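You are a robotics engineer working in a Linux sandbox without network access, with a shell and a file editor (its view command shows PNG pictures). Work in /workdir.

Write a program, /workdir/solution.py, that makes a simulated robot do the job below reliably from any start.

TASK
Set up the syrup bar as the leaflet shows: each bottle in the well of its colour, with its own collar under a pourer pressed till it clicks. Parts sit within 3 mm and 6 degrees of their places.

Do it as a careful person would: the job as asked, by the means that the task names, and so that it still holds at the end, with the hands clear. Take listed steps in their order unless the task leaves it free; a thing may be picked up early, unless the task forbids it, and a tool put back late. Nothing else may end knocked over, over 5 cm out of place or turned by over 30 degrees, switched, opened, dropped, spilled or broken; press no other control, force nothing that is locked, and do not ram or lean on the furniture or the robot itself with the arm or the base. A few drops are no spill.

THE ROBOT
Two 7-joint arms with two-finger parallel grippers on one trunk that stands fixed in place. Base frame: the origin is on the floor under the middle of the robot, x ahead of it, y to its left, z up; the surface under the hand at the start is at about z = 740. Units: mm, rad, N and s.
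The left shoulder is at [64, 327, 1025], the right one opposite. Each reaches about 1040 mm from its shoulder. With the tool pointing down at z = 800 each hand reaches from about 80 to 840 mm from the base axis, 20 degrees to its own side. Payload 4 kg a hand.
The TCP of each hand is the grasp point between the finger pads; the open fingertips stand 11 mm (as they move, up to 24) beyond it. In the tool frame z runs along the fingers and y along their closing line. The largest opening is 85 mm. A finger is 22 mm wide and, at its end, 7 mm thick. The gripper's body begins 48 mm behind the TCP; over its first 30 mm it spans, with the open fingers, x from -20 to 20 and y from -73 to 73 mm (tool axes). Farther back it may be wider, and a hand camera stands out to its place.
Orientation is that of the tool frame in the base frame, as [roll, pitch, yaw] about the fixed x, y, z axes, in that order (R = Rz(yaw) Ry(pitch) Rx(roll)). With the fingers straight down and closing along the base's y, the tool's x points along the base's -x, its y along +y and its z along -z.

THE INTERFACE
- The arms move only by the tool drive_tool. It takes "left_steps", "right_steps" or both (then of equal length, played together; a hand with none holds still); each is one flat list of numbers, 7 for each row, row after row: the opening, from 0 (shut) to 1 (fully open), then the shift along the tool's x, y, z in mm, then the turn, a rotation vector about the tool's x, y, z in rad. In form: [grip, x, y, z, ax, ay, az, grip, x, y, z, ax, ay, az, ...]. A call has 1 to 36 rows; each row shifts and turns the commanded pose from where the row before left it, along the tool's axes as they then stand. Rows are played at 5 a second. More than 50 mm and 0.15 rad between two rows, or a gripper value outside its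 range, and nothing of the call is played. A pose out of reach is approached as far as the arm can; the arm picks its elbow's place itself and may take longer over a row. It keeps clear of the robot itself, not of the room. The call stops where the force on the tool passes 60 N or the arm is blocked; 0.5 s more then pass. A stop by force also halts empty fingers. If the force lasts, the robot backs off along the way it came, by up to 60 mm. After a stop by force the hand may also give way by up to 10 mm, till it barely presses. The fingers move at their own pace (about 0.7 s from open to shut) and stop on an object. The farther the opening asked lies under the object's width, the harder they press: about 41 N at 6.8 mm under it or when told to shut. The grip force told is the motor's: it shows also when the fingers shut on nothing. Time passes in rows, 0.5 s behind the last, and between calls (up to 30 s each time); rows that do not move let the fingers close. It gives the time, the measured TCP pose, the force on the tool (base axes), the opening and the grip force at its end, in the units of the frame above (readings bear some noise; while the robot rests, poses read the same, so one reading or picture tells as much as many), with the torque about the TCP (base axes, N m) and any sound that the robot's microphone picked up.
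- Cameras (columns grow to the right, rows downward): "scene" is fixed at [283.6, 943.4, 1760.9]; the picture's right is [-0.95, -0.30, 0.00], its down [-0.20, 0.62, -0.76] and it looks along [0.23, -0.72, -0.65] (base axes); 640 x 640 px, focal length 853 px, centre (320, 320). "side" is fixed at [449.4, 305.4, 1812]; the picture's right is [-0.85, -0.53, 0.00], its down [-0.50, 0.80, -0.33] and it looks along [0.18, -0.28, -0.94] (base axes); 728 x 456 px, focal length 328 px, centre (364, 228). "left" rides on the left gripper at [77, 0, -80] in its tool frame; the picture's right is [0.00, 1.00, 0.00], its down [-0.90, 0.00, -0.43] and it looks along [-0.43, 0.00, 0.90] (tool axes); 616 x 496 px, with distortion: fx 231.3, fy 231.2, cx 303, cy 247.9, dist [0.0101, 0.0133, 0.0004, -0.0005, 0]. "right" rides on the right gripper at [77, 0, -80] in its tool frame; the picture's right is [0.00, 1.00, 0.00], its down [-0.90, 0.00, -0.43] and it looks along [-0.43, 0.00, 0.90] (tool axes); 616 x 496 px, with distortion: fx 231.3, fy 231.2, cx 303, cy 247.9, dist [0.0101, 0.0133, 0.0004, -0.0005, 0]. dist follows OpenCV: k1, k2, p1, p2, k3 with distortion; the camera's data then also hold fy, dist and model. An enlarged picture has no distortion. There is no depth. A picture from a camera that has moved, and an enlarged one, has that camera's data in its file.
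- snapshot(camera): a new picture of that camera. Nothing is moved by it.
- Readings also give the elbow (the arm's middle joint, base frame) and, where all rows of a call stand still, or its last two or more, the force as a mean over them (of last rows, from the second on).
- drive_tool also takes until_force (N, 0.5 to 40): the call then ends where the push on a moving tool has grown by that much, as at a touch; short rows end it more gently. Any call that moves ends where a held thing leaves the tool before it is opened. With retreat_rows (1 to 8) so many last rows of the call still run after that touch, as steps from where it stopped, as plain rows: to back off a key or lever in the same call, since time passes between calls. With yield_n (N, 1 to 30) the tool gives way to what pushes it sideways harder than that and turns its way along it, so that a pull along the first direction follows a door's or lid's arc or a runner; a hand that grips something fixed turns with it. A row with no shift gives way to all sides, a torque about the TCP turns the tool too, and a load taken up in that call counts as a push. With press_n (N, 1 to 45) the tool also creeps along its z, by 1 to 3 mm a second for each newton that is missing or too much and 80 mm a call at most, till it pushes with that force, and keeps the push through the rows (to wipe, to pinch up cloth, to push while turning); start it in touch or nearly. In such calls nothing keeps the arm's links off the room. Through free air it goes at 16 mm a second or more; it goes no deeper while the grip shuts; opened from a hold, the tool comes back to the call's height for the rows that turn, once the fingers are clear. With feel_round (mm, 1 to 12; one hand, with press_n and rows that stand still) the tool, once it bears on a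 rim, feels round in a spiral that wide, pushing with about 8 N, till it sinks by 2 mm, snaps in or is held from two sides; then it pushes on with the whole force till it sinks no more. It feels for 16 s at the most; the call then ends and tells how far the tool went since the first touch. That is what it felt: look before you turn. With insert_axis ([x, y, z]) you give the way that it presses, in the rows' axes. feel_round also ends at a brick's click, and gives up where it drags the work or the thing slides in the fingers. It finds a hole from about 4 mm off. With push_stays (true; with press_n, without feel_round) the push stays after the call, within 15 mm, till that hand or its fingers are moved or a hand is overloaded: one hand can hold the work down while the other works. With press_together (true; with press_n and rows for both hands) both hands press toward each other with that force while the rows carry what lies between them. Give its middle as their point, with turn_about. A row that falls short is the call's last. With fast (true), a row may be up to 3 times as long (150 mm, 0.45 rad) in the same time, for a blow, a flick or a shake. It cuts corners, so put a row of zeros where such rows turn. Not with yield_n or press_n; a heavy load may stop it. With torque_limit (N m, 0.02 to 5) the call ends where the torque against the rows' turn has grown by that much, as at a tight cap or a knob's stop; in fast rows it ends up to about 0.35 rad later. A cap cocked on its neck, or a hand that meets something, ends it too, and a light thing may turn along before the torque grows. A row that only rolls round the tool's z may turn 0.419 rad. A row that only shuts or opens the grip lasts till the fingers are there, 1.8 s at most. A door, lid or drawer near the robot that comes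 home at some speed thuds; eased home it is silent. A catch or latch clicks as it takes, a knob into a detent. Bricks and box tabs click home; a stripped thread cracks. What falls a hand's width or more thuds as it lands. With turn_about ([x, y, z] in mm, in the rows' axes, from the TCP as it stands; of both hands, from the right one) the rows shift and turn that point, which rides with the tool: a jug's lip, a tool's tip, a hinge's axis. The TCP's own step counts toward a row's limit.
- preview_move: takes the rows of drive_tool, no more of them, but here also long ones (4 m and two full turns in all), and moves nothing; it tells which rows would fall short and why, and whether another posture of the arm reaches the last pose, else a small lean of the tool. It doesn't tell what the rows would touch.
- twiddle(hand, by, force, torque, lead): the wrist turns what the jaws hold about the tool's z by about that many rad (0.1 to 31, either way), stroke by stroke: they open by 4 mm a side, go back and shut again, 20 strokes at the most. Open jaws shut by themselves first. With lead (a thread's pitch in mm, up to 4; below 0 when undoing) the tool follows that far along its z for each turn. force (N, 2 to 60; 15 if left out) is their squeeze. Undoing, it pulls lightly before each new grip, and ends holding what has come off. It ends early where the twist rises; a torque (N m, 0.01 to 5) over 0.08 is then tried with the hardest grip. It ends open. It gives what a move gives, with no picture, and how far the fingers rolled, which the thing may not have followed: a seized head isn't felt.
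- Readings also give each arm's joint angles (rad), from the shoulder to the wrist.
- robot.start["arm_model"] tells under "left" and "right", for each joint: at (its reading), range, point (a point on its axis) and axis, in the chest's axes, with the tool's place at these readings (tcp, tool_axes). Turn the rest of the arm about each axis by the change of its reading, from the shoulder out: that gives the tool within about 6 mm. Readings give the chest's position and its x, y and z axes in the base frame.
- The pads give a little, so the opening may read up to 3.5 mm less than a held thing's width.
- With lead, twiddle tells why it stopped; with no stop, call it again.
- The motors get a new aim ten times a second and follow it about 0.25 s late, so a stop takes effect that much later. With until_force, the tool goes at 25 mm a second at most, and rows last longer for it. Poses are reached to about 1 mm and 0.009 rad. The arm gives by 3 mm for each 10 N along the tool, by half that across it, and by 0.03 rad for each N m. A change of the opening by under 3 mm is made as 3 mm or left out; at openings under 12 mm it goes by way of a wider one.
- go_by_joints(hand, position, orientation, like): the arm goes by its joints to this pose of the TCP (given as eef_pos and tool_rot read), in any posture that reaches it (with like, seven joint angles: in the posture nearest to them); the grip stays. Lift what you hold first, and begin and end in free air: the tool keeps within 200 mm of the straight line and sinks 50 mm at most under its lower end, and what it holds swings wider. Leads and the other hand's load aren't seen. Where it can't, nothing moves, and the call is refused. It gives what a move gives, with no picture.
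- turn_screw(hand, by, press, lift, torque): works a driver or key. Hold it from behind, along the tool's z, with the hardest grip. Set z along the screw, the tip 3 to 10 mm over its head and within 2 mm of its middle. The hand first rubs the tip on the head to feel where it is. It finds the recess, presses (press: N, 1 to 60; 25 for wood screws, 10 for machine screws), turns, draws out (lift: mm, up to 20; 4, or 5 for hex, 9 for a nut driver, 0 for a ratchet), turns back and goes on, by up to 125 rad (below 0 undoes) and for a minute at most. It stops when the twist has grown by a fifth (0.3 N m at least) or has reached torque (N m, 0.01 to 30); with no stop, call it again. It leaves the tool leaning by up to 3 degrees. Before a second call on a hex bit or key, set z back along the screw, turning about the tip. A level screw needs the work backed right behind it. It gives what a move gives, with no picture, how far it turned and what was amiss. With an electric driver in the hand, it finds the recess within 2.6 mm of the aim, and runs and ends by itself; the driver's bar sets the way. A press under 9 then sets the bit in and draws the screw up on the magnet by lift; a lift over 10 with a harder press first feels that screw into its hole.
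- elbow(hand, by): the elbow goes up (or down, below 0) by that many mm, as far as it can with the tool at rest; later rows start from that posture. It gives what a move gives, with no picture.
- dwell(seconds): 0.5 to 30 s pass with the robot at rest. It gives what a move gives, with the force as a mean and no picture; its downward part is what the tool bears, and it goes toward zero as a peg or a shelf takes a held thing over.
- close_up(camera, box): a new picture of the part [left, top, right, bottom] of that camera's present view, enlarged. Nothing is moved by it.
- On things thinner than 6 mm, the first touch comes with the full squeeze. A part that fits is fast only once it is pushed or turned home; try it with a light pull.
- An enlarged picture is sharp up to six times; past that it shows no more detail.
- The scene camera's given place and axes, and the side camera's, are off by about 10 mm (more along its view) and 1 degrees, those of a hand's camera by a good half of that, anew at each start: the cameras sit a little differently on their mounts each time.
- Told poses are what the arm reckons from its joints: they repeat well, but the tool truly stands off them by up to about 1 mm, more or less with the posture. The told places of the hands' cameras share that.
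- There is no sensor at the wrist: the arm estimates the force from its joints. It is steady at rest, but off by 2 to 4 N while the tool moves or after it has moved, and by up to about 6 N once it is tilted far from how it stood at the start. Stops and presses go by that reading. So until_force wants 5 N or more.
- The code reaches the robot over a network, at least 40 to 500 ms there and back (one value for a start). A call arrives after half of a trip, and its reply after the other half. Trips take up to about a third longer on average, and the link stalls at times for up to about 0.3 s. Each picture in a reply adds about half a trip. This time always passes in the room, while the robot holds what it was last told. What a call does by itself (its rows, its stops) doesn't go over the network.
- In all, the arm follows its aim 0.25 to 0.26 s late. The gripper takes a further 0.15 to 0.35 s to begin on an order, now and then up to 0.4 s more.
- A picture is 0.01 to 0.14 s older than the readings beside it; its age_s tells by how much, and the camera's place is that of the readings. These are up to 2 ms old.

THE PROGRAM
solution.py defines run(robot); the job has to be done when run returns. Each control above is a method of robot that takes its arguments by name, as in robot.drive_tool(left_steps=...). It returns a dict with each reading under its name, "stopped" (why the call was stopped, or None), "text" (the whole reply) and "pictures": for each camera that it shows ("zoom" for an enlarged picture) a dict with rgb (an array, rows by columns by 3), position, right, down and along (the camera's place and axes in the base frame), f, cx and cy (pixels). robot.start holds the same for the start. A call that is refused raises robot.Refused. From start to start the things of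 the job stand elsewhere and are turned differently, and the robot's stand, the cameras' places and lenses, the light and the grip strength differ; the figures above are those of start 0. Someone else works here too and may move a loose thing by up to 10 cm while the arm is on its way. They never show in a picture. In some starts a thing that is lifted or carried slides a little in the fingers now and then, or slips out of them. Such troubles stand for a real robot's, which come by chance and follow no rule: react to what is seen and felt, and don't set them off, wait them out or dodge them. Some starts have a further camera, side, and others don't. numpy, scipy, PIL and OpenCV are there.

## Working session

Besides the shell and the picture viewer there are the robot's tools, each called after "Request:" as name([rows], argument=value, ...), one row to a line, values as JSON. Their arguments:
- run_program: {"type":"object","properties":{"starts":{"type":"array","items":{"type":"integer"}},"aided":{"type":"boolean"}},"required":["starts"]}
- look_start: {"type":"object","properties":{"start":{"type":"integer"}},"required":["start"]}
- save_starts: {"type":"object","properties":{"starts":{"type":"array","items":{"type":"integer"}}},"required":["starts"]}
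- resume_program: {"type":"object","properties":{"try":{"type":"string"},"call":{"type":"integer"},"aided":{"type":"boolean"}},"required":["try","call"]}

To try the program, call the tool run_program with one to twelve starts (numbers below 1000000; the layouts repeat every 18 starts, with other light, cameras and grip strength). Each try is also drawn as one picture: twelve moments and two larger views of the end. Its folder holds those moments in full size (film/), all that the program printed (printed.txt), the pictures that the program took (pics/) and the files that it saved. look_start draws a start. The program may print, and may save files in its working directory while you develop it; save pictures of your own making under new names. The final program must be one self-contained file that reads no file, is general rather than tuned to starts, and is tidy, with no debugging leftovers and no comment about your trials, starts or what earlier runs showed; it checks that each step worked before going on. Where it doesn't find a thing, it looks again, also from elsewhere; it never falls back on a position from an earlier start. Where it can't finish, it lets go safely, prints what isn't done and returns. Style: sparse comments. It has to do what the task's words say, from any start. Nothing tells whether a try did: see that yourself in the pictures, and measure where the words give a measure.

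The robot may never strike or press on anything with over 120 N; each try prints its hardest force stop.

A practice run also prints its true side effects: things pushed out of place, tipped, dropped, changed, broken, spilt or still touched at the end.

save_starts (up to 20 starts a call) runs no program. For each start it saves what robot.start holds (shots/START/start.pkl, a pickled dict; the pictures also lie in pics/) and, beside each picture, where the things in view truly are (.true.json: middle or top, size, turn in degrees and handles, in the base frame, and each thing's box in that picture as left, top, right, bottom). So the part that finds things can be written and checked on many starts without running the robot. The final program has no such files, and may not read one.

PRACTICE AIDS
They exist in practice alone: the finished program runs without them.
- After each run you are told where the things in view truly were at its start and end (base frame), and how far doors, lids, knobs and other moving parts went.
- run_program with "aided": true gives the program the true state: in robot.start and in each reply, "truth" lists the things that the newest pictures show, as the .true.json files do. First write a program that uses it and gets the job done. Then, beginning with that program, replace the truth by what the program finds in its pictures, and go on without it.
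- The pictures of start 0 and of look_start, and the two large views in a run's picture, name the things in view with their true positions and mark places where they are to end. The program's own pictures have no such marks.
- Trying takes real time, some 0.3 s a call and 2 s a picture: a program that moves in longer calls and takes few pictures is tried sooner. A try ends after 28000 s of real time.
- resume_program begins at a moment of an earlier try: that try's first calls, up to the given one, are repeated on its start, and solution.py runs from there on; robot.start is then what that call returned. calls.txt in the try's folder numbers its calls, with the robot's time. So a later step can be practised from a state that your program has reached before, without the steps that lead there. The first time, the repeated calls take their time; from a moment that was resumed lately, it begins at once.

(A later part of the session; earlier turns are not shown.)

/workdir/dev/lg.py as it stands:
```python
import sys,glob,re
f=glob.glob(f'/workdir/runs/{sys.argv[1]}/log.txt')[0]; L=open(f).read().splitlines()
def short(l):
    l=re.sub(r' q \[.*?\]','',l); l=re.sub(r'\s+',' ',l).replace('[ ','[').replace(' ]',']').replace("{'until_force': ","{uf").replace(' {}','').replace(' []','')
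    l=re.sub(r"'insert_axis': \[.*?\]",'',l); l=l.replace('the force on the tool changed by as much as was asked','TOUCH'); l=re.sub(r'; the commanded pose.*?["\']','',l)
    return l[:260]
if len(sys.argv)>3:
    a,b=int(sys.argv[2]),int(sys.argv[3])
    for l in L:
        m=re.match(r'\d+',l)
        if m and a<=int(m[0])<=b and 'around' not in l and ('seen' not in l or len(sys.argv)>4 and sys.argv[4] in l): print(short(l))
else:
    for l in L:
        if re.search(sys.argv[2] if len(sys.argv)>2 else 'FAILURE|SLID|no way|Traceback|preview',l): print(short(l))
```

```bash
cd /workdir/dev; python3 lg.py 021_start34 790 925 | grep -v "seen\|around" | cut -c1-250 | head -120
```

```text
790 right 2 at [734. -194.8 996.4] [11.9 9.5 -0.1] err [-0.3 -0.3 -0.2] F [0.2, -1.0, -0.9] gap 85.2
791 confirm post [-0. 0.5 -0.1] 0.1 0.92
791 rack offset [-0.1 0.2] 0.96
791 == checkpoint 1427.0
791 plan post right 0.52 direct pick [748.9 -456.1 931.5] [-12. 28. -0.] 32.0 place [731.3 91.9 937.5] [24. 28. -0.] 26.0
793 right 9 at [749.7 -456.4 991.6] [-11.8 28.1 0.1] err [0.8 -0.3 0.1] F [1.4, -1.1, 1.4] gap 85.2
796 right 2 at [749.8 -456. 991.7] [-11.8 28.1 -0.] err [0.9 0.1 0.2] F [1.4, -1.1, 1.5] gap 85.2
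797 inspect post [-0.3 0.7 0.] 0.0 0.92 colour 1 at [753.5 -456.5 740.2]
798 right 2 at [749.8 -456. 991.7] [-11.8 28.1 -0.] err [0.7 0.1 0.2] F [1.4, -1.0, 1.5] gap 31.5
799 right 3 at [748. -455.3 963.3] [-11.8 28.1 -0.] err [-0.6 0.1 0.5] F [1.2, -1.2, 0.9] gap 31.5
800 right 7 {uf8} at [748.7 -455.5 931.4] [-11.8 28.1 -0.] err [0.1 -0.1 -0.1] F [0.6, -0.3, 1.7] gap 31.5
801 right 2 at [748.7 -455.5 931.8] [-11.8 28.1 -0.] err [0.1 -0.1 0.3] F [0.6, -0.4, 1.9] gap 14.0
802 right 4 at [748.4 -455.8 973.5] [-11.8 28.1 -0.] err [-0.2 -0.4 0.] F [1.1, -0.5, 0.6] gap 13.5
803 right 34 at [732.8 92.3 982.5] [24. 27.8 0.3] err [1.4 0.4 0.7] F [1.1, -0.5, 0.2] gap 13.5
804 in hand [0.2 -0. -0.1] 0.1 0.69 loose [2. -0. -1.9] 0.8 0.8 SLID
805 right 2 at [734. 92.8 978.5] [24.1 27.3 -0.1] err [1. 0.2 -0.7] F [0.5, -0.3, -0.1] gap 13.5
806 in hand [0.3 -0.2 0.1] 0.1 0.75 loose [1.7 -0.2 -2.6] 0.1 0.77 
806 rack offset [0. 0.] nan
807 right 2 at [733.9 93.1 975.] [24.1 27.4 -0.1] err [1. 0.5 -0.1] F [0.2, -0.7, 0.6] gap 13.5
808 right 9 {uf6} at [734.6 93. 956.1] [24.1 26.9 -0.1] err [1.7 0.4 26.] F [1.1, -0.4, 1.3] gap 13.5 ["stopped in row 7 (right hand): TOUCHs line, as far along as t"]
809 right 4 {'press_n': 10, } at [735. 92.7 956.] [24.1 27.6 0.] err [0.4 -0.3 -0.1] F [1.1, -0.5, 8.3] gap 13.5
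809 remaining 21.0 20.9
810 right 3 at [732. 92.2 969.7] [23.6 26.4 0.] err [-0.9 -0.4 -9.4] F [2.5, -0.7, 0.4] gap 13.5
811 right 2 at [733.4 92.8 978.7] [24.1 27.1 0.] err [0.5 0.2 -0.4] F [0.4, -1.0, 0.8] gap 13.5
812 in hand [0.6 0.3 0.1] 0.2 0.76 loose [1.1 0.3 1.2] 0.6 0.78 
812 rack offset [0. 0.] nan
813 right 2 at [733.7 93.5 974.8] [24.1 27. -0.] err [-0.3 0.2 -0.2] F [0.4, -1.7, 1.2] gap 13.5
814 right 9 {uf6} at [734.5 94. 956.1] [24.1 27.5 -0.] err [0.5 0.7 26.1] F [1.0, -0.8, 2.0] gap 13.5 ["stopped in row 7 (right hand): TOUCHs line, as far along as t"]
815 right 4 {'press_n': 10, } at [734.9 94.4 956.1] [24.1 27.7 -0.2] err [0.4 0.4 0.] F [1.3, -0.5, 7.7] gap 13.5
815 remaining 21.1 21.1
816 right 3 at [732.7 92.3 970.] [24.1 26.5 -0.1] err [-1.3 -1. -9.] F [0.8, 0.0, 0.5] gap 13.5
817 right 2 at [734.4 93.5 979.8] [24.2 27. 0.1] err [0.4 0.2 0.8] F [0.6, -1.6, -1.3] gap 13.5
818 in hand [0.3 -0.4 0.3] 0.1 0.76 loose [0.2 -0.4 0.4] 0.2 0.77 
818 rack offset [0. 0.] nan
819 right 2 at [731.6 92.8 975.8] [24.2 27. 0.2] err [0.2 0.8 0.7] F [1.4, -1.0, -0.5] gap 13.5
820 right 10 {uf6} at [732. 92.5 955.9] [24.1 27.1 -0.1] err [0.6 0.5 25.8] F [0.4, -0.1, 0.8] gap 13.5 ["stopped in row 7 (right hand): TOUCHs line, as far along as t"]
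821 right 4 {'press_n': 10, } at [732.3 92.6 955.8] [24.1 27.7 -0.1] err [0.3 0.1 -0.1] F [0.4, -1.0, 8.2] gap 13.5
821 remaining 20.8 20.7
822 right 3 at [730.9 91.8 971.3] [23.7 26.1 -0.2] err [-0.5 -0.2 -7.8] F [1.2, -1.2, -0.3] gap 13.5
823 right 2 at [731.7 92. 978.2] [24.2 26.8 -0.1] err [0.3 -0. -0.9] F [0.6, -0.8, 0.0] gap 13.5
824 in hand [0.6 -0.1 0.2] 0.2 0.68 loose [1.6 -0.1 3.7] 1.3 0.73 
824 rack offset [0.3 0.7] 0.94
825 right 2 at [732.7 95. 974.6] [24.1 26.7 -0.3] err [-0.3 0.1 -0.4] F [1.3, -1.2, 0.8] gap 13.5
826 right 9 {uf6} at [734.1 95.5 955.9] [24.2 27.2 -0.2] err [1.1 0.6 25.9] F [1.1, -1.1, 0.5] gap 13.5 ["stopped in row 7 (right hand): TOUCHs line, as far along as t"]
827 right 4 {'press_n': 10, } at [733.9 95.4 955.8] [24.2 27.4 -0.2] err [-0.2 -0.1 -0.1] F [1.6, -0.4, 7.8] gap 13.5
827 remaining 20.9 20.8
828 right 3 at [732.8 94.4 969.3] [24.2 26.3 -0.3] err [-0.2 -0.5 -9.7] F [0.1, -1.2, 0.9] gap 13.5
829 right 2 at [732.6 95. 979.7] [24.2 26.6 -0.] err [-0.4 0.1 0.7] F [1.7, -1.1, 1.1] gap 13.5
830 in hand [0.5 1.3 0.2] 0.4 0.82 loose [0.4 1.3 3.] 1.0 0.88 
830 rack offset [0. 0.] nan
831 right 2 at [732.6 92.2 975.4] [24.2 26.7 0.2] err [0.1 0.5 0.4] F [1.0, -0.4, 0.8] gap 13.5
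832 right 10 {uf6} at [732.7 92. 955.7] [24.3 27. 0.1] err [0.2 0.3 25.7] F [0.7, -0.9, 2.1] gap 13.5 ["stopped in row 7 (right hand): TOUCHs line, as far along as t"]
833 right 4 {'press_n': 10, } at [733.2 92.6 955.9] [24.2 26.9 0.2] err [0.5 0.6 0.2] F [-0.4, -1.4, 8.7] gap 13.5
833 remaining 20.7 20.9
834 right 3 at [731.5 90.8 970.2] [24.2 26.2 0.1] err [-1. -0.9 -8.8] F [1.3, -0.9, 0.2] gap 13.5
835 right 2 at [732.7 91.3 979.1] [24.2 26.2 0.1] err [0.2 -0.4 0.1] F [0.8, -0.6, 0.0] gap 13.5
836 in hand [0.6 -1.3 0.2] 0.3 0.64 loose [2. -1.3 3.1] 1.3 0.72 
836 rack offset [0.1 0.4] 0.94
837 right 2 at [732.4 93.8 975.4] [24.3 26.1 -0.1] err [0.7 -0.1 0.5] F [1.0, -2.3, 0.5] gap 13.5
838 right 10 {uf6} at [732.7 94.7 955.6] [24.2 26.9 0.2] err [1. 0.8 25.7] F [-0.5, -1.5, 2.0] gap 13.5 ["stopped in row 8 (right hand): TOUCHs line, as far along as t"]
839 right 4 {'press_n': 10, } at [732.2 94.4 955.6] [24.3 27. 0.] err [-0.5 -0.3 0.] F [-0.2, -1.1, 8.0] gap 13.5
839 remaining 20.7 20.7
840 right 3 at [731.2 93.5 970.7] [23.7 25.8 -0.1] err [-0.5 -0.4 -8.2] F [-0.1, -0.8, 0.8] gap 13.5
841 right 2 at [731.7 94.2 978.9] [24.2 26.2 -0.4] err [-0. 0.3 -0.] F [1.0, -0.9, 0.5] gap 13.5
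842 in hand [1. 0.4 0.6] 0.3 0.72 loose [0.6 0.4 2.8] 0.6 0.78 
842 rack offset [0. 0.] nan
843 right 2 at [733.8 91.5 976.3] [24.3 26.1 -0.1] err [0.4 -0. 1.2] F [0.8, 0.2, 0.7] gap 13.5
844 right 10 {uf6} at [734.4 91.8 955.6] [24.3 26.3 -0.1] err [1. 0.3 25.5] F [0.6, -1.4, 1.4] gap 13.5 ["stopped in row 7 (right hand): TOUCHs line, as far along as t"]
845 right 4 {'press_n': 10, } at [734.4 91.8 955.5] [24.4 26.6 -0.1] err [0. 0. -0.1] F [0.3, -0.9, 8.5] gap 13.5
845 remaining 20.5 20.4
846 right 3 at [732.9 91.8 970.5] [23.8 25.8 -0.2] err [-0.5 0.3 -8.6] F [0.9, -0.6, 0.6] gap 13.5
847 right 2 at [733.6 91.7 980.] [24.3 26.2 0.3] err [0.2 0.2 0.9] F [1.2, -0.2, 1.1] gap 13.5
848 in hand [0.1 -0.9 -0.] 0.3 0.77 loose [-0.7 -0.9 1.8] 0.5 0.78 
848 rack offset [0. 0.] nan
849 right 2 at [735.2 93.2 975.2] [24.2 26.1 0.1] err [0.1 -0.4 0.2] F [0.8, -1.2, 1.8] gap 13.5
850 right 10 {uf6} at [735.5 93.2 955.5] [24.3 26.7 0.3] err [0.4 -0.4 25.5] F [1.1, -1.7, 1.6] gap 13.5 ["stopped in row 8 (right hand): TOUCHs line, as far along as t"]
851 right 4 {'press_n': 10, } at [735.4 93.7 955.5] [24.4 27. -0.1] err [-0.1 0.5 0.] F [1.0, -0.6, 8.7] gap 13.5
851 remaining 20.5 20.5
852 right 3 at [734.1 93.1 969.8] [23.9 25.5 -0.1] err [-1. -0.5 -9.2] F [0.9, -0.2, 0.6] gap 13.5
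853 right 2 at [735.9 93.5 979.6] [24.4 25.9 -0.4] err [0.8 -0.1 0.6] F [0.7, -0.7, -0.3] gap 13.5
854 in hand [-0.4 -0.7 -0.4] 0.3 0.84 loose [-0.6 -0.7 -0.8] 0.3 0.82 
854 rack offset [0. 0.] nan
855 right 2 at [730.7 91.2 975.5] [24.4 26. -0.4] err [0.5 -0.5 0.7] F [2.2, -1.2, 1.0] gap 13.5
856 right 10 {uf6} at [731.1 92.5 955.5] [23.9 26.2 -0.7] err [0.9 0.8 25.7] F [0.5, -1.8, 0.8] gap 13.5 ["stopped in row 8 (right hand): TOUCHs line, as far along as t"]
857 right 4 {'press_n': 10, } at [731.5 92.7 955.5] [23.9 27. -0.6] err [0.4 0.2 0.] F [1.0, -1.7, 8.4] gap 13.5
857 remaining 20.7 20.7
858 right 3 at [729.5 90.9 968.8] [24.2 25.2 -0.7] err [-0.7 -0.8 -10.] F [1.3, -0.5, -0.1] gap 13.5
859 right 2 at [730.6 91.8 979.6] [24.2 26.3 -0.3] err [0.4 0.1 0.8] F [0.7, -1.1, 1.2] gap 13.5
860 in hand [1. 0.2 0.8] 0.1 0.64 loose [1. 0.2 4.9] 0.8 0.74 SLID
861 right 2 at [731.8 92.5 983.1] [24.2 25.5 -0.4] err [-0.6 -0.1 0.4] F [1.6, -0.4, -0.6] gap 13.5
862 in hand [0.3 0. 0.3] 0.0 0.72 loose [-0.3 0. 3.1] 0.5 0.76 
862 rack offset [0. 0.] nan
863 right 2 at [731.4 95. 979.2] [24.2 25.5 -0.7] err [0.4 -0.1 0.3] F [2.4, -1.7, 1.1] gap 13.5
864 right 10 {uf6} at [732. 95.6 955.6] [23.7 25.5 -0.] err [1. 0.5 21.7] F [0.9, -0.9, 1.5] gap 13.5 ["stopped in row 8 (right hand): TOUCHs line, as far along as t"]
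865 right 4 {'press_n': 10, } at [732. 95.9 955.6] [23.7 25.7 -0.2] err [0. 0.3 0.] F [1.3, -0.7, 8.0] gap 13.5
865 remaining 16.7 16.7
866 right 3 at [730. 94.1 974.8] [24.3 24.7 -0.4] err [-1. -1. -8.1] F [0.4, -0.7, -0.4] gap 13.5
867 right 2 at [731.4 95.2 983.4] [24.3 25.5 -0.4] err [0.4 0.1 0.5] F [0.3, -0.5, -0.8] gap 13.5
868 in hand [0.3 1.4 0.2] 0.4 0.74 loose [-0. 1.4 2.1] 0.7 0.76 
868 rack offset [0. 0.] nan
869 right 2 at [733.2 91.2 979.] [23.8 25.5 -0.1] err [-0.1 1.2 0.1] F [1.2, 0.0, 0.1] gap 13.5
870 right 10 {uf6} at [734.8 91. 955.5] [23.8 25.5 -0.3] err [1.5 1. 21.6] F [1.5, -1.2, 1.6] gap 13.5 ["stopped in row 8 (right hand): TOUCHs line, as far along as t"]
871 right 4 {'press_n': 10, } at [734.5 91.3 955.4] [23.8 25.9 -0.2] err [-0.3 0.3 -0.1] F [1.0, -0.8, 8.0] gap 13.5
871 remaining 16.6 16.5
872 right 3 at [733.4 88.8 974.8] [24.3 24.9 0.3] err [0.1 -1.2 -8.1] F [1.1, -0.6, -0.2] gap 13.5
873 right 2 at [733. 90.3 982.9] [24.3 24.9 0.1] err [-0.3 0.3 -0.] F [1.3, -0.4, 0.8] gap 13.5
874 in hand [0.3 -2.3 0.5] 0.5 0.7 loose [-3.1 -2.3 4.] 1.4 0.79 
875 right 2 at [731.3 92.1 983.3] [24.3 24.9 -0.7] err [-0.7 0.1 0.1] F [2.0, -0.7, 0.7] gap 13.5
876 in hand [0.6 -0.3 0.5] 0.1 0.74 loose [-2.3 -0.3 6.2] 0.5 0.85 SLID
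877 right 2 at [729.3 91.2 989.] [23.9 25.8 -0.8] err [-0.6 0. -0.8] F [1.8, -0.7, 0.8] gap 13.5
878 in hand [0. -0.2 0.] 0.0 0.86 loose [0.2 -0.2 2.1] 0.5 0.89 
878 rack offset [-0. 0.2] 0.93
879 right 2 at [730.8 94.7 985.6] [23.9 25.8 -0.8] err [-0.1 0.8 -0.3] F [0.7, -0.8, 1.6] gap 13.5
880 right 9 {uf6} at [731.2 94.6 985.5] [24. 25.8 -0.5] err [0.3 0.7 44.6] F [0.5, -0.4, 1.2] gap 13.5 ["stopped in row 3 (right hand): TOUCHs line, as far along as t"]
881 right 4 {'press_n': 10, } at [731.6 94.7 985.5] [23.9 26.2 -0.7] err [0.4 0.1 0.] F [0.2, -0.6, 8.3] gap 13.5
881 remaining 39.6 39.6
882 right 2 at [730.8 93.6 985.3] [24. 25.6 -0.5] err [-0.1 -0.3 -4.6] F [0.2, 0.0, 5.4] gap 13.5
883 right 2 at [730.8 93.7 985.3] [24. 25.3 -0.7] err [-0.1 -0.2 -4.6] F [0.6, -0.1, 1.4] gap 13.5
884 right 2 at [730.5 94.2 989.7] [24.3 25.4 -1.] err [-0.4 0.3 -0.2] F [1.9, -0.9, 0.4] gap 13.5
885 in hand [0.1 -0.3 0.1] 0.1 0.86 loose [-0.1 -0.3 2.8] 0.6 0.89 
```

```bash
cd /workdir/dev; cat pv.py | head -40; python3 lg.py 021_start34 755 792 | grep -v "seen\|around" | cut -c1-200 | head -60; python3 pv.py 3 520 021_start34 764 764p 804 804p 878 878p
```

```text
from lib import *
cols=int(sys.argv[1]); w=int(sys.argv[2]); ims=[]
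for a in sys.argv[3:]:
    if '_' in a: r=Run(a); continue
    prior=a.endswith('p'); c=int(a.rstrip('pn')); v=r.view(c); items=[]
    for call,kind,colour,F,what,start,*_ in r.state.get('fits',[]):
        if call==c and not a.endswith('n'): items=[(Part(kind,colour),start if prior else F)]
    im=overlay(v,items,hand=not a.endswith('n'))
    im=cv2.resize(im,(w,int(w*500/616)),interpolation=cv2.INTER_AREA); cv2.putText(im,f'{a} f{v.f:.0f}',(3,14),0,.5,(255,255,0),1); ims.append(im)
sheet(ims,cols)
756 right 3 at [404.3 -109.7 886.6] [35.9 0.1 0.] err [-0.1 0.3 -0.1] F [0.6, -1.9, 1.2] gap 85.2
757 inspect cup [-0.3 0.1 0.] 0.0 0.82 colour 1 at [404.1 -109.9 740.2]
758 right 2 at [404.3 -109.7 886.9] [35.9 0.2 0.] err [-0.1 0.2 0.2] F [0.6, -1.9, 1.2] gap 68.5
759 right 3 at [403.6 -110.4 864.3] [35.9 -0.1 -0.] err [-0.5 -0.5 0.2] F [0.2, -2.0, 0.7] gap 68.5
760 right 8 {uf8} at [404.1 -109.7 826.1] [35.9 0. -0.] err [-0. 0.2 -0.6] F [0.3, -0.7, 0.7] gap 68.5
761 right 2 at [404.1 -109.8 826.2] [35.9 0. -0.] err [-0. 0. -0.4] F [0.2, -0.8, 0.9] gap 50.0
762 right 4 at [404.4 -110. 869.1] [35.9 0. -0.] err [0.3 -0.1 0.4] F [-0.7, -1.3, -1.1] gap 50.0
763 right 21 at [680.1 -229.9 876.1] [59.8 -0.1 0.1] err [0.1 0.2 -0.1] F [-1.0, -0.4, 0.4] gap 49.5
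764 in hand [-0.3 -0. 0.4] 0.2 0.68 loose [-1.7 -0. -0.1] 1.2 0.8 SLID
764 rack offset [0.1 -0.3] 0.93
765 right 2 at [679.7 -229.6 872.] [60.3 1.1 0.2] err [-0.4 0.9 -0.1] F [0.0, -1.6, 0.0] gap 49.5
766 right 9 {uf6} at [680.2 -229.9 832.5] [60.3 1.1 0.2] err [0.1 0.6 5.4] F [0.1, -0.2, 0.3] gap 49.5 ["stopped in row 9 (right hand): TOUCHs line, as far along as t"]
766 remaining 0.4 0.4
767 right 2 at [680.2 -229.8 832.5] [60.3 1.1 0.2] err [0. 0.1 0.] F [0.2, -0.2, 0.6] gap 62.5
768 right 4 at [679.9 -230.1 874.9] [60.3 1.1 0.2] err [-0.3 -0.3 0.4] F [-1.5, -1.1, 1.0] gap 62.5
769 right 3 at [679.7 -230.8 892.7] [59.8 0.2 0.1] err [-0.2 -0.7 -0.] F [-0.7, -1.8, -1.2] gap 62.5
770 right 2 at [679.8 -230.8 892.7] [59.8 0.2 0.1] err [-0.1 -0.5 -0.] F [-0.6, -1.8, -1.2] gap 85.2
771 confirm cup [0. 0.4 -0.8] 0.0 0.9
771 == checkpoint 1392.1
771 plan post right 0.15 direct pick [689.4 -476.8 930.7] [-12. 10. -0.] 32.0 place [734.5 -194.4 936.7] [12. 10. -0.] 26.0
773 right 17 at [688.3 -477. 991.4] [-12. 10.3 -0.1] err [-1.1 -0.2 0.7] F [0.5, -0.8, 0.1] gap 85.2
776 right 2 at [688.2 -476.6 991.4] [-12. 10.3 -0.2] err [-1.2 0.2 0.7] F [0.5, -0.9, 0.2] gap 85.2
777 inspect post [-0.4 0.5 0.] 0.0 0.88 colour 1 at [690.4 -476.6 740.2]
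778 right 2 at [688.2 -476.7 991.4] [-12. 10.3 -0.2] err [-0.9 0.1 0.6] F [0.5, -0.9, 0.2] gap 32.0
779 right 3 at [688.9 -476. 962.1] [-12. 9.9 -0.1] err [-0. 0.3 0.1] F [-1.9, -1.5, 1.2] gap 32.0
780 right 7 {uf8} at [688.7 -476.1 931.1] [-12. 9.9 -0.1] err [-0.2 0.2 0.4] F [0.2, 0.6, 1.4] gap 32.0
781 right 2 at [688.7 -476. 931.1] [-12. 9.9 -0.1] err [-0.2 0.3 0.3] F [0.3, 0.7, 1.5] gap 14.0
782 right 4 at [689. -475.9 973.] [-12. 9.9 -0.1] err [0.1 0.4 0.3] F [0.2, -0.2, -0.4] gap 14.0
783 right 20 at [733.9 -194.6 981.4] [11.9 10.2 0.1] err [-0.3 -0.1 0.3] F [0.6, -0.7, -0.5] gap 14.0
784 in hand [0.4 -0.1 0.2] 0.1 0.87 loose [0.4 -0.1 0.2] 0.1 0.87 
784 rack offset [0. 0.2] 0.75
785 right 2 at [733.9 -194.5 977.3] [11.9 10.2 0.1] err [0. -0.3 0.] F [0.6, -0.8, 0.4] gap 14.0
786 right 10 {uf6} at [734.1 -194.2 937.1] [11.9 10.2 0.1] err [0.2 0. 4.8] F [0.2, -1.8, 2.0] gap 14.0 ["stopped in row 10 (right hand): TOUCHs line, as far along as "]
786 remaining -0.2 -0.2
787 right 2 at [734.1 -194.1 937.] [11.9 10.2 0.1] err [0. 0.1 -0.1] F [0.1, -1.8, 1.6] gap 26.5
788 right 4 at [733.8 -194. 978.8] [11.9 10.3 0.1] err [-0.3 0.1 -0.2] F [0.1, -1.0, -0.7] gap 26.5
789 right 3 at [733.9 -194.9 996.3] [11.9 9.5 -0.1] err [-0.6 -0.5 -0.4] F [0.2, -0.9, -0.9] gap 26.5
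790 right 2 at [734. -194.8 996.4] [11.9 9.5 -0.1] err [-0.3 -0.3 -0.2] F [0.2, -1.0, -0.9] gap 85.2
791 confirm post [-0. 0.5 -0.1] 0.1 0.92
791 rack offset [-0.1 0.2] 0.96
791 == checkpoint 1427.0
791 plan post right 0.52 direct pick [748.9 -456.1 931.5] [-12. 28. -0.] 32.0 place [731.3 91.9 937.5] [24. 28. -0.] 26.0
```

View /workdir/v/m.png

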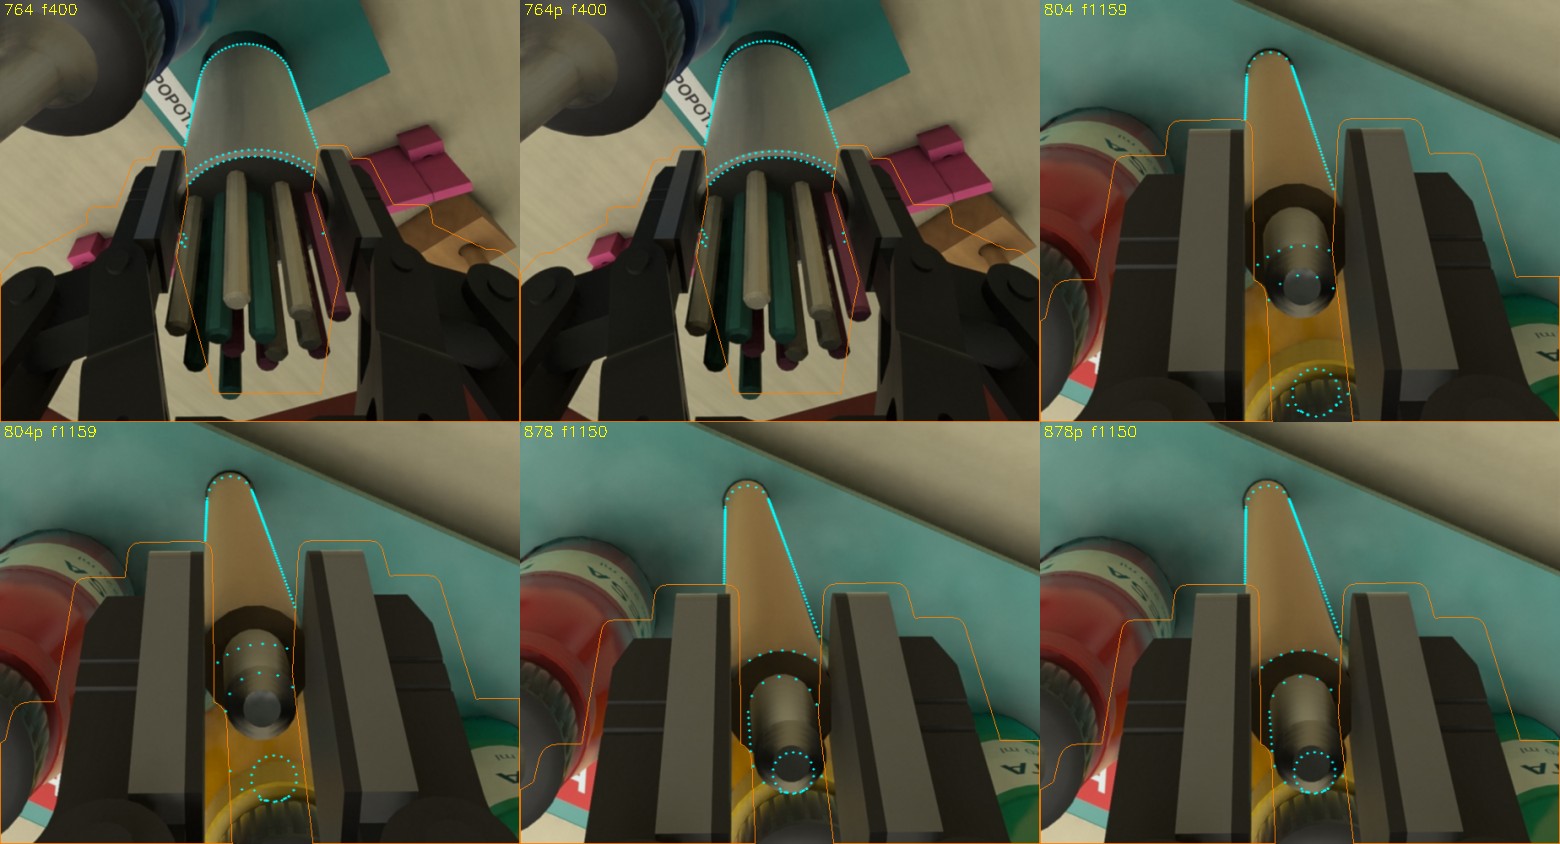

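```bash
cd /workdir; cat src/b_see.py
```

```text
CAMERA_AT = np.array([77.0, 0.0, -80.0])
CAMERA_AXES = np.array([[0, 1, 0], [-1, 0, 0], [0, 0, 1]]) @ turn("y", 25.5)

# Hue range in degrees and least saturation, once the table's colour is balanced.
HUES = {"red": (-8, 18, 0.36), "yellow": (41, 66, 0.45), "green": (88, 148, 0.25), "purple": (250, 310, 0.18),
        "blue": (196, 235, 0.2), "teal": (153, 192, 0.3), "pink": (318, 352, 0.33), "wood": (18, 40, 0.4)}


class Eye:
    """What is learnt about one hand camera: its offset on the mount and its colour gains."""

    def __init__(self):
        self.mount = np.zeros(6)
        self.gain = np.ones(3)


class View:
    def __init__(self, picture, eye, tool, gap):
        self.rgb, self.eye, self.tool, self.gap = picture["rgb"], eye, tool, gap
        self.f = picture["f"]
        self.centre = np.array([picture["cx"], picture["cy"]]) - 0.5
        self.place, self.axes = apply(tool, CAMERA_AT), CAMERA_AXES @ tool[:3, :3].T
        self.size = np.array(self.rgb.shape[1::-1])
        self.maps = {}

    def camera(self):
        mount = self.eye.mount
        return self.place + mount[:3] @ self.axes, cv2.Rodrigues(mount[3:])[0] @ self.axes

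    def project(self, points):
        place, axes = self.camera()
        q = (points - place) @ axes.T
        return q[..., :2] / np.maximum(q[..., 2:], 5.0) * self.f + self.centre

    def faces(self, point):
        return dot(point - self.place, self.axes[2]) > 40

    def scale(self, points):
        place, axes = self.camera()
        return self.f / np.maximum((points - place) @ axes[2], 5.0)

    def gradient(self, points, normal):
        """Pixels that each point's image goes along its normal for a mm's shift along x, y and z."""
        uv = self.project(points)
        return np.stack([dot(self.project(points + 0.01 * e) - uv, normal) * 100 for e in np.eye(3)], -1)

    def across(self, points, tangent, side):
        """Image normals of edges that run along tangent, pointing toward side."""
        uv = self.project(points)
        normal = unit(self.project(points + 0.1 * tangent) - uv)[:, ::-1] * [1, -1]
        return normal * np.sign(dot(self.project(points + 0.1 * side) - uv, normal))[:, None]

    def sample(self, image, points):
        """The image's values where these points show, NaN outside of it."""
        uv = self.project(points).astype(np.float32)
        flat = uv.reshape(-1, uv.shape[-2], 2) if uv.ndim > 2 else uv[None]
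        out = cv2.remap(image, flat, None, cv2.INTER_LINEAR, borderValue=(np.nan,) * 4)
        return out.reshape(uv.shape[:-1] + image.shape[2:])

    def cover(self, hulls, margin):
        """The pixels that these convex bodies cover, each widened by the margin in mm."""
        mask = np.zeros(self.rgb.shape[:2], np.uint8)
        place, axes = self.camera()
        for points in hulls:
            if ((points - place) @ axes[2]).max() > 10:
                hull = cv2.convexHull(self.project(points).clip(-2e4, 2e4).astype(np.int32))
                cv2.fillConvexPoly(mask, hull, 1)
                cv2.polylines(mask, [hull], True, 1, int(2 * margin * np.median(self.scale(points)) + 1))
        return mask > 0

    def map(self, name):
        """The balanced picture, a mix of its channels, a mask, or how much each pixel looks like the named stuff."""
        image = self.maps.pop(name) if name in self.maps else self.make_map(name)
        self.maps = dict([*self.maps.items()][-7:] + [(name, image)])
        return image

    def make_map(self, name):
        if name == "rgb":
            return cv2.GaussianBlur(self.rgb * self.eye.gain.astype(np.float32), (0, 0), 0.6)
        if isinstance(name, tuple):
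            return self.map("rgb") @ np.float32(name)
        if name == "hsv":
            return cv2.cvtColor(self.map("rgb"), cv2.COLOR_RGB2HSV)
        if name == "hand":
            return self.cover([apply(self.tool, hull) for hull in finger_hulls(self.gap)], 1.2)
        if name == "edges":
            return edge_distances(cv2.GaussianBlur(np.sqrt(self.map("rgb")), (0, 0), 1.1))
        hue, sat, val = cv2.split(self.map("hsv"))
        if name == "dark":
            return ramp(val, 0.62, 0.42) * ramp(sat, 0.45, 0.3)
        if name == "steel":
            return ramp(sat, 0.19, 0.11)
        if name == "straws":
            pink, teal = (cv2.GaussianBlur(ramp(abs(hue - middle), 32, 24) * ramp(sat, 0.12, 0.22), (0, 0), self.f / 45)
                          for middle in (326, 160))
            return ramp(np.minimum(pink, teal), 0.01, 0.09)
        low, high, least = HUES[name]
        if name in ("yellow", "wood"):
            hue = hue + 10 * ramp(sat, 0.66, 0.78)
        off = abs((hue - (low + high) / 2 + 180) % 360 - 180) - (high - low) / 2
        return ramp(off, 2.5, -2.5) * ramp(sat, least - 0.06, least + 0.06) * ramp(val, 0.1, 0.2)


def edge_distances(image):
    """For each of twelve directions, every pixel's distance to the nearest edge that faces that way."""
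    dx, dy = (cv2.Sobel(image, cv2.CV_32F, *order) * 1000 for order in ((1, 0), (0, 1)))
    edge = cv2.Canny(dx.astype(np.int16), dy.astype(np.int16), 55, 100, L2gradient=True) > 0
    facing = np.arctan2((2 * dx * dy).sum(-1), (dx * dx - dy * dy).sum(-1))
    return np.array([cv2.distanceTransform(np.uint8(~edge | (np.cos(facing - k * np.pi / 6) < 0.8)), cv2.DIST_L2, 5)
                     for k in range(12)])


def ramp(value, zero, one):
    return np.clip((value - zero) / (one - zero), 0, 1)


def finger_hulls(gap):
    """Convex bodies in the tool frame that make up the fingers and the palm."""
    half, tip = gap / 2, tip_reach(gap)
    hulls = [box((-20, 20), (-38, 38), (-50, -70))]
    for side in (1, -1):
        hulls += [hull * [1, side, 1] for hull in (
            np.vstack([box((-11, 8.5), (half, half + 7.5), (tip,)), box((-11, 11), (half, half + 7.5), (tip - 38,))]),
            box((-8, 8), (half + 5, half + 13.5), (tip - 6, tip - 40)),
            np.vstack([box((-9, 9), (half + 3, half + 17), (tip - 30,)),
                       box((-10, 10), (half, half + 29), (tip - 41, tip - 55))]),
            np.vstack([box((-20, 20), (half - 1, half + 14), (tip - 37,)), box((-20, 20), (4, 22), (-62,))]),
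            np.vstack([box((-12, 12), (half + 10, half + 29), (tip - 43,)), box((-12, 12), (45, 70), (-75,))]))]
    return hulls


def grid(xs, ys, z):
    x, y = np.meshgrid(xs, ys, indexing="ij")
    return np.stack([x, y, np.full(x.shape, float(z))], -1)


def balance(views):
    """Sets a camera's gains so that the table top shows in its true colour at brightness 1."""
    points = grid(np.arange(340, 860, 8.0), np.arange(-500, 500, 8.0), TABLE)
    seen = np.vstack([v.sample(v.rgb.astype(np.float32), points).reshape(-1, 3) for v in views])
    seen = seen[np.isfinite(seen[:, 0])]
    seen = seen[(seen.min(1) > 0.55 * seen.max(1)) & (seen[:, 1] > 60) & (seen.max(1) < 250)]
    level = np.median(seen[:, 1])
    views[0].eye.gain = np.array([1.05, 1, 0.8]) / np.median(seen / seen[:, 1:2], 0) / level


def find_edges(image, uv, normal, reach):
    """Offset along each normal to the steepest rise of the image, with that slope and the value past it."""
    steps = np.arange(-reach - 2, reach + 2.1, 0.5)
    at = uv[:, None] + normal[:, None] * steps[:, None]
    line = map_coordinates(image, [at[..., 1], at[..., 0]], order=1, cval=np.nan)
    slope = gaussian_filter1d(line, 2, axis=1, order=1)
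    slope[~np.isfinite(line).all(1)] = 0
    rows = np.arange(len(uv))
    best = slope[:, 4:-4].argmax(1) + 4
    before, peak, after = (slope[rows, best + d] for d in (-1, 0, 1))
    fine = 0.25 * (before - after) / np.minimum(before - 2 * peak + after, -1e-9)
    peak = np.where((peak >= before) & (peak >= after), peak, 0)
    return steps[best] + fine.clip(-0.5, 0.5), peak, line[rows, best + 4]


def rack_edges():
    """Points on the edges of the rack's top, each with the direction toward the teal side."""
    circle = ring(1, 0, 40)
    points = [circle * 25.68 + [*at, 0] for at in WELLS] + [circle[::2] * 7.41 + [*at, 0] for at in HOLES]
    inward = [circle] * 6 + [circle[::2]] * 2
    for a, b, count, way in (((RACK_BACK, -215), (RACK_BACK, 215), 40, (-1, 0)),
                             ((RACK_FRONT, -215), (RACK_FRONT, 215), 40, (1, 0)),
                             ((-55, RACK_END), (65, RACK_END), 14, (0, -1)),
                             ((-55, -RACK_END), (65, -RACK_END), 14, (0, 1))):
        points.append(np.linspace([*a, 0], [*b, 0], count))
        inward.append(np.tile([*way, 0], (count, 1)))
    return np.vstack(points) + UP * RACK_TOP, np.vstack(inward)


def fingertip_edges(gap):
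    """Points on the fingertips' outline in the tool frame, with each edge's direction and its outer side."""
    points, tangent, side = [], [], []
    tip, half = tip_reach(gap), gap / 2 - 0.12
    for s in (1, -1):
        for a, b, out in (((8.45, half + 1.5, tip), (8.45, half + 5, tip), (1, 0, 1)),
                          ((8, half, tip), (-8, half, tip), (0, -1, 0)),
                          ((-11, half, tip - 3), (-11, half, tip - 25), (0, -1, 0))):
            line = np.linspace(a, b, 8) * [1, s, 1]
            points.append(line)
            tangent.append(np.tile(unit(line[-1] - line[0]), (8, 1)))
            side.append(np.tile(np.multiply(out, [1, s, 1]), (8, 1)))
    return np.vstack(points), np.vstack(tangent), np.vstack(side)


def calibrate(views, rack):
    """Fits the rack's pose and the cameras' mounts to the edges of the rack and of the fingertips."""
    points, inward = rack_edges()
    eyes = list({id(v.eye): v.eye for v in views}.values())
    rack = rack.copy()
    wobble = np.zeros((len(views), 6))
    spread = np.r_[50, 50, 10, 1, np.tile([8, 8, 8, 0.015, 0.015, 0.015], len(eyes)),
                   np.tile([0.4, 0.4, 0.4, 0.001, 0.001, 0.001], len(views))]
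    for reach in (22, 16, 12, 8, 6, 4, 3, 2, 1.5, 1.5):
        frame = pose(turn("z", rack[3]), rack[:3])
        blocks = []
        for k, view in enumerate(views):
            place, axes = view.camera()
            rgb = view.map("rgb")
            world, way = apply(frame, points), inward @ frame[:3, :3].T
            world += wobble[k, :3] + np.cross(wobble[k, 3:], world - place)
            sets = [(world, np.cross(way, UP), way, rgb[..., 1] - 0.8 * rgb[..., 0], 0.01, 0.28)]
            if reach < 10:
                tips, tangent, side = fingertip_edges(view.gap)
                rot = view.tool[:3, :3].T
                sets.append((apply(view.tool, tips), tangent @ rot, side @ rot, rgb[..., 1], 0.04, 0.55))
            for on_finger, (at, tangent, side, image, least_slope, least_past) in enumerate(sets):
                normal, scale = view.across(at, tangent, side), view.scale(at)
                offset, slope, past = find_edges(image, view.project(at), normal, max(3, int(reach * np.median(scale))))
                ok = (slope > least_slope) & (past > least_past)
                at, g = at[ok], view.gradient(at[ok], normal[ok])
                spin = np.cross(at - place, g)
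                jac = np.zeros((len(at), len(spread)))
                jac[:, 4 + 6 * eyes.index(view.eye):][:, :6] = np.c_[-g @ axes.T, spin @ axes.T]
                if not on_finger:
                    jac[:, :4] = np.c_[g, np.cross(at - rack[:3], g)[:, 2]]
                    jac[:, 4 + 6 * (len(eyes) + k):][:, :6] = np.c_[g, spin]
                blocks.append((jac, offset[ok], np.maximum(reach / 4 * scale[ok], 0.5)))
        jac, offset, sigma = (np.concatenate(part) for part in zip(*blocks))
        held = np.r_[0, 0, rack[2] - TABLE, 0, np.concatenate([eye.mount for eye in eyes]), wobble.ravel()]
        step, rest = solve(jac, offset, sigma, held, spread)
        rack += step[:4] * [1, 1, 1, 180 / np.pi]
        for k, eye in enumerate(eyes):
            eye.mount = eye.mount + step[4 + 6 * k:][:6]
        wobble += step[4 + 6 * len(eyes):].reshape(-1, 6)
    return pose(turn("z", rack[3]), rack[:3]), np.mean(abs(rest) < 1)


def solve(jac, offset, sigma, held, spread):
    """A robust Gauss-Newton step for parameters that now lie at held, with a prior of that spread about zero."""
    rest = offset
    for _ in range(6):
        weighed = jac.T / (sigma ** 2 + rest ** 2) / 4
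        step = np.linalg.solve(weighed @ jac + np.diag(spread ** -2.0), weighed @ offset - held / spread ** 2)
        rest = offset - jac @ step
    return step, rest
```

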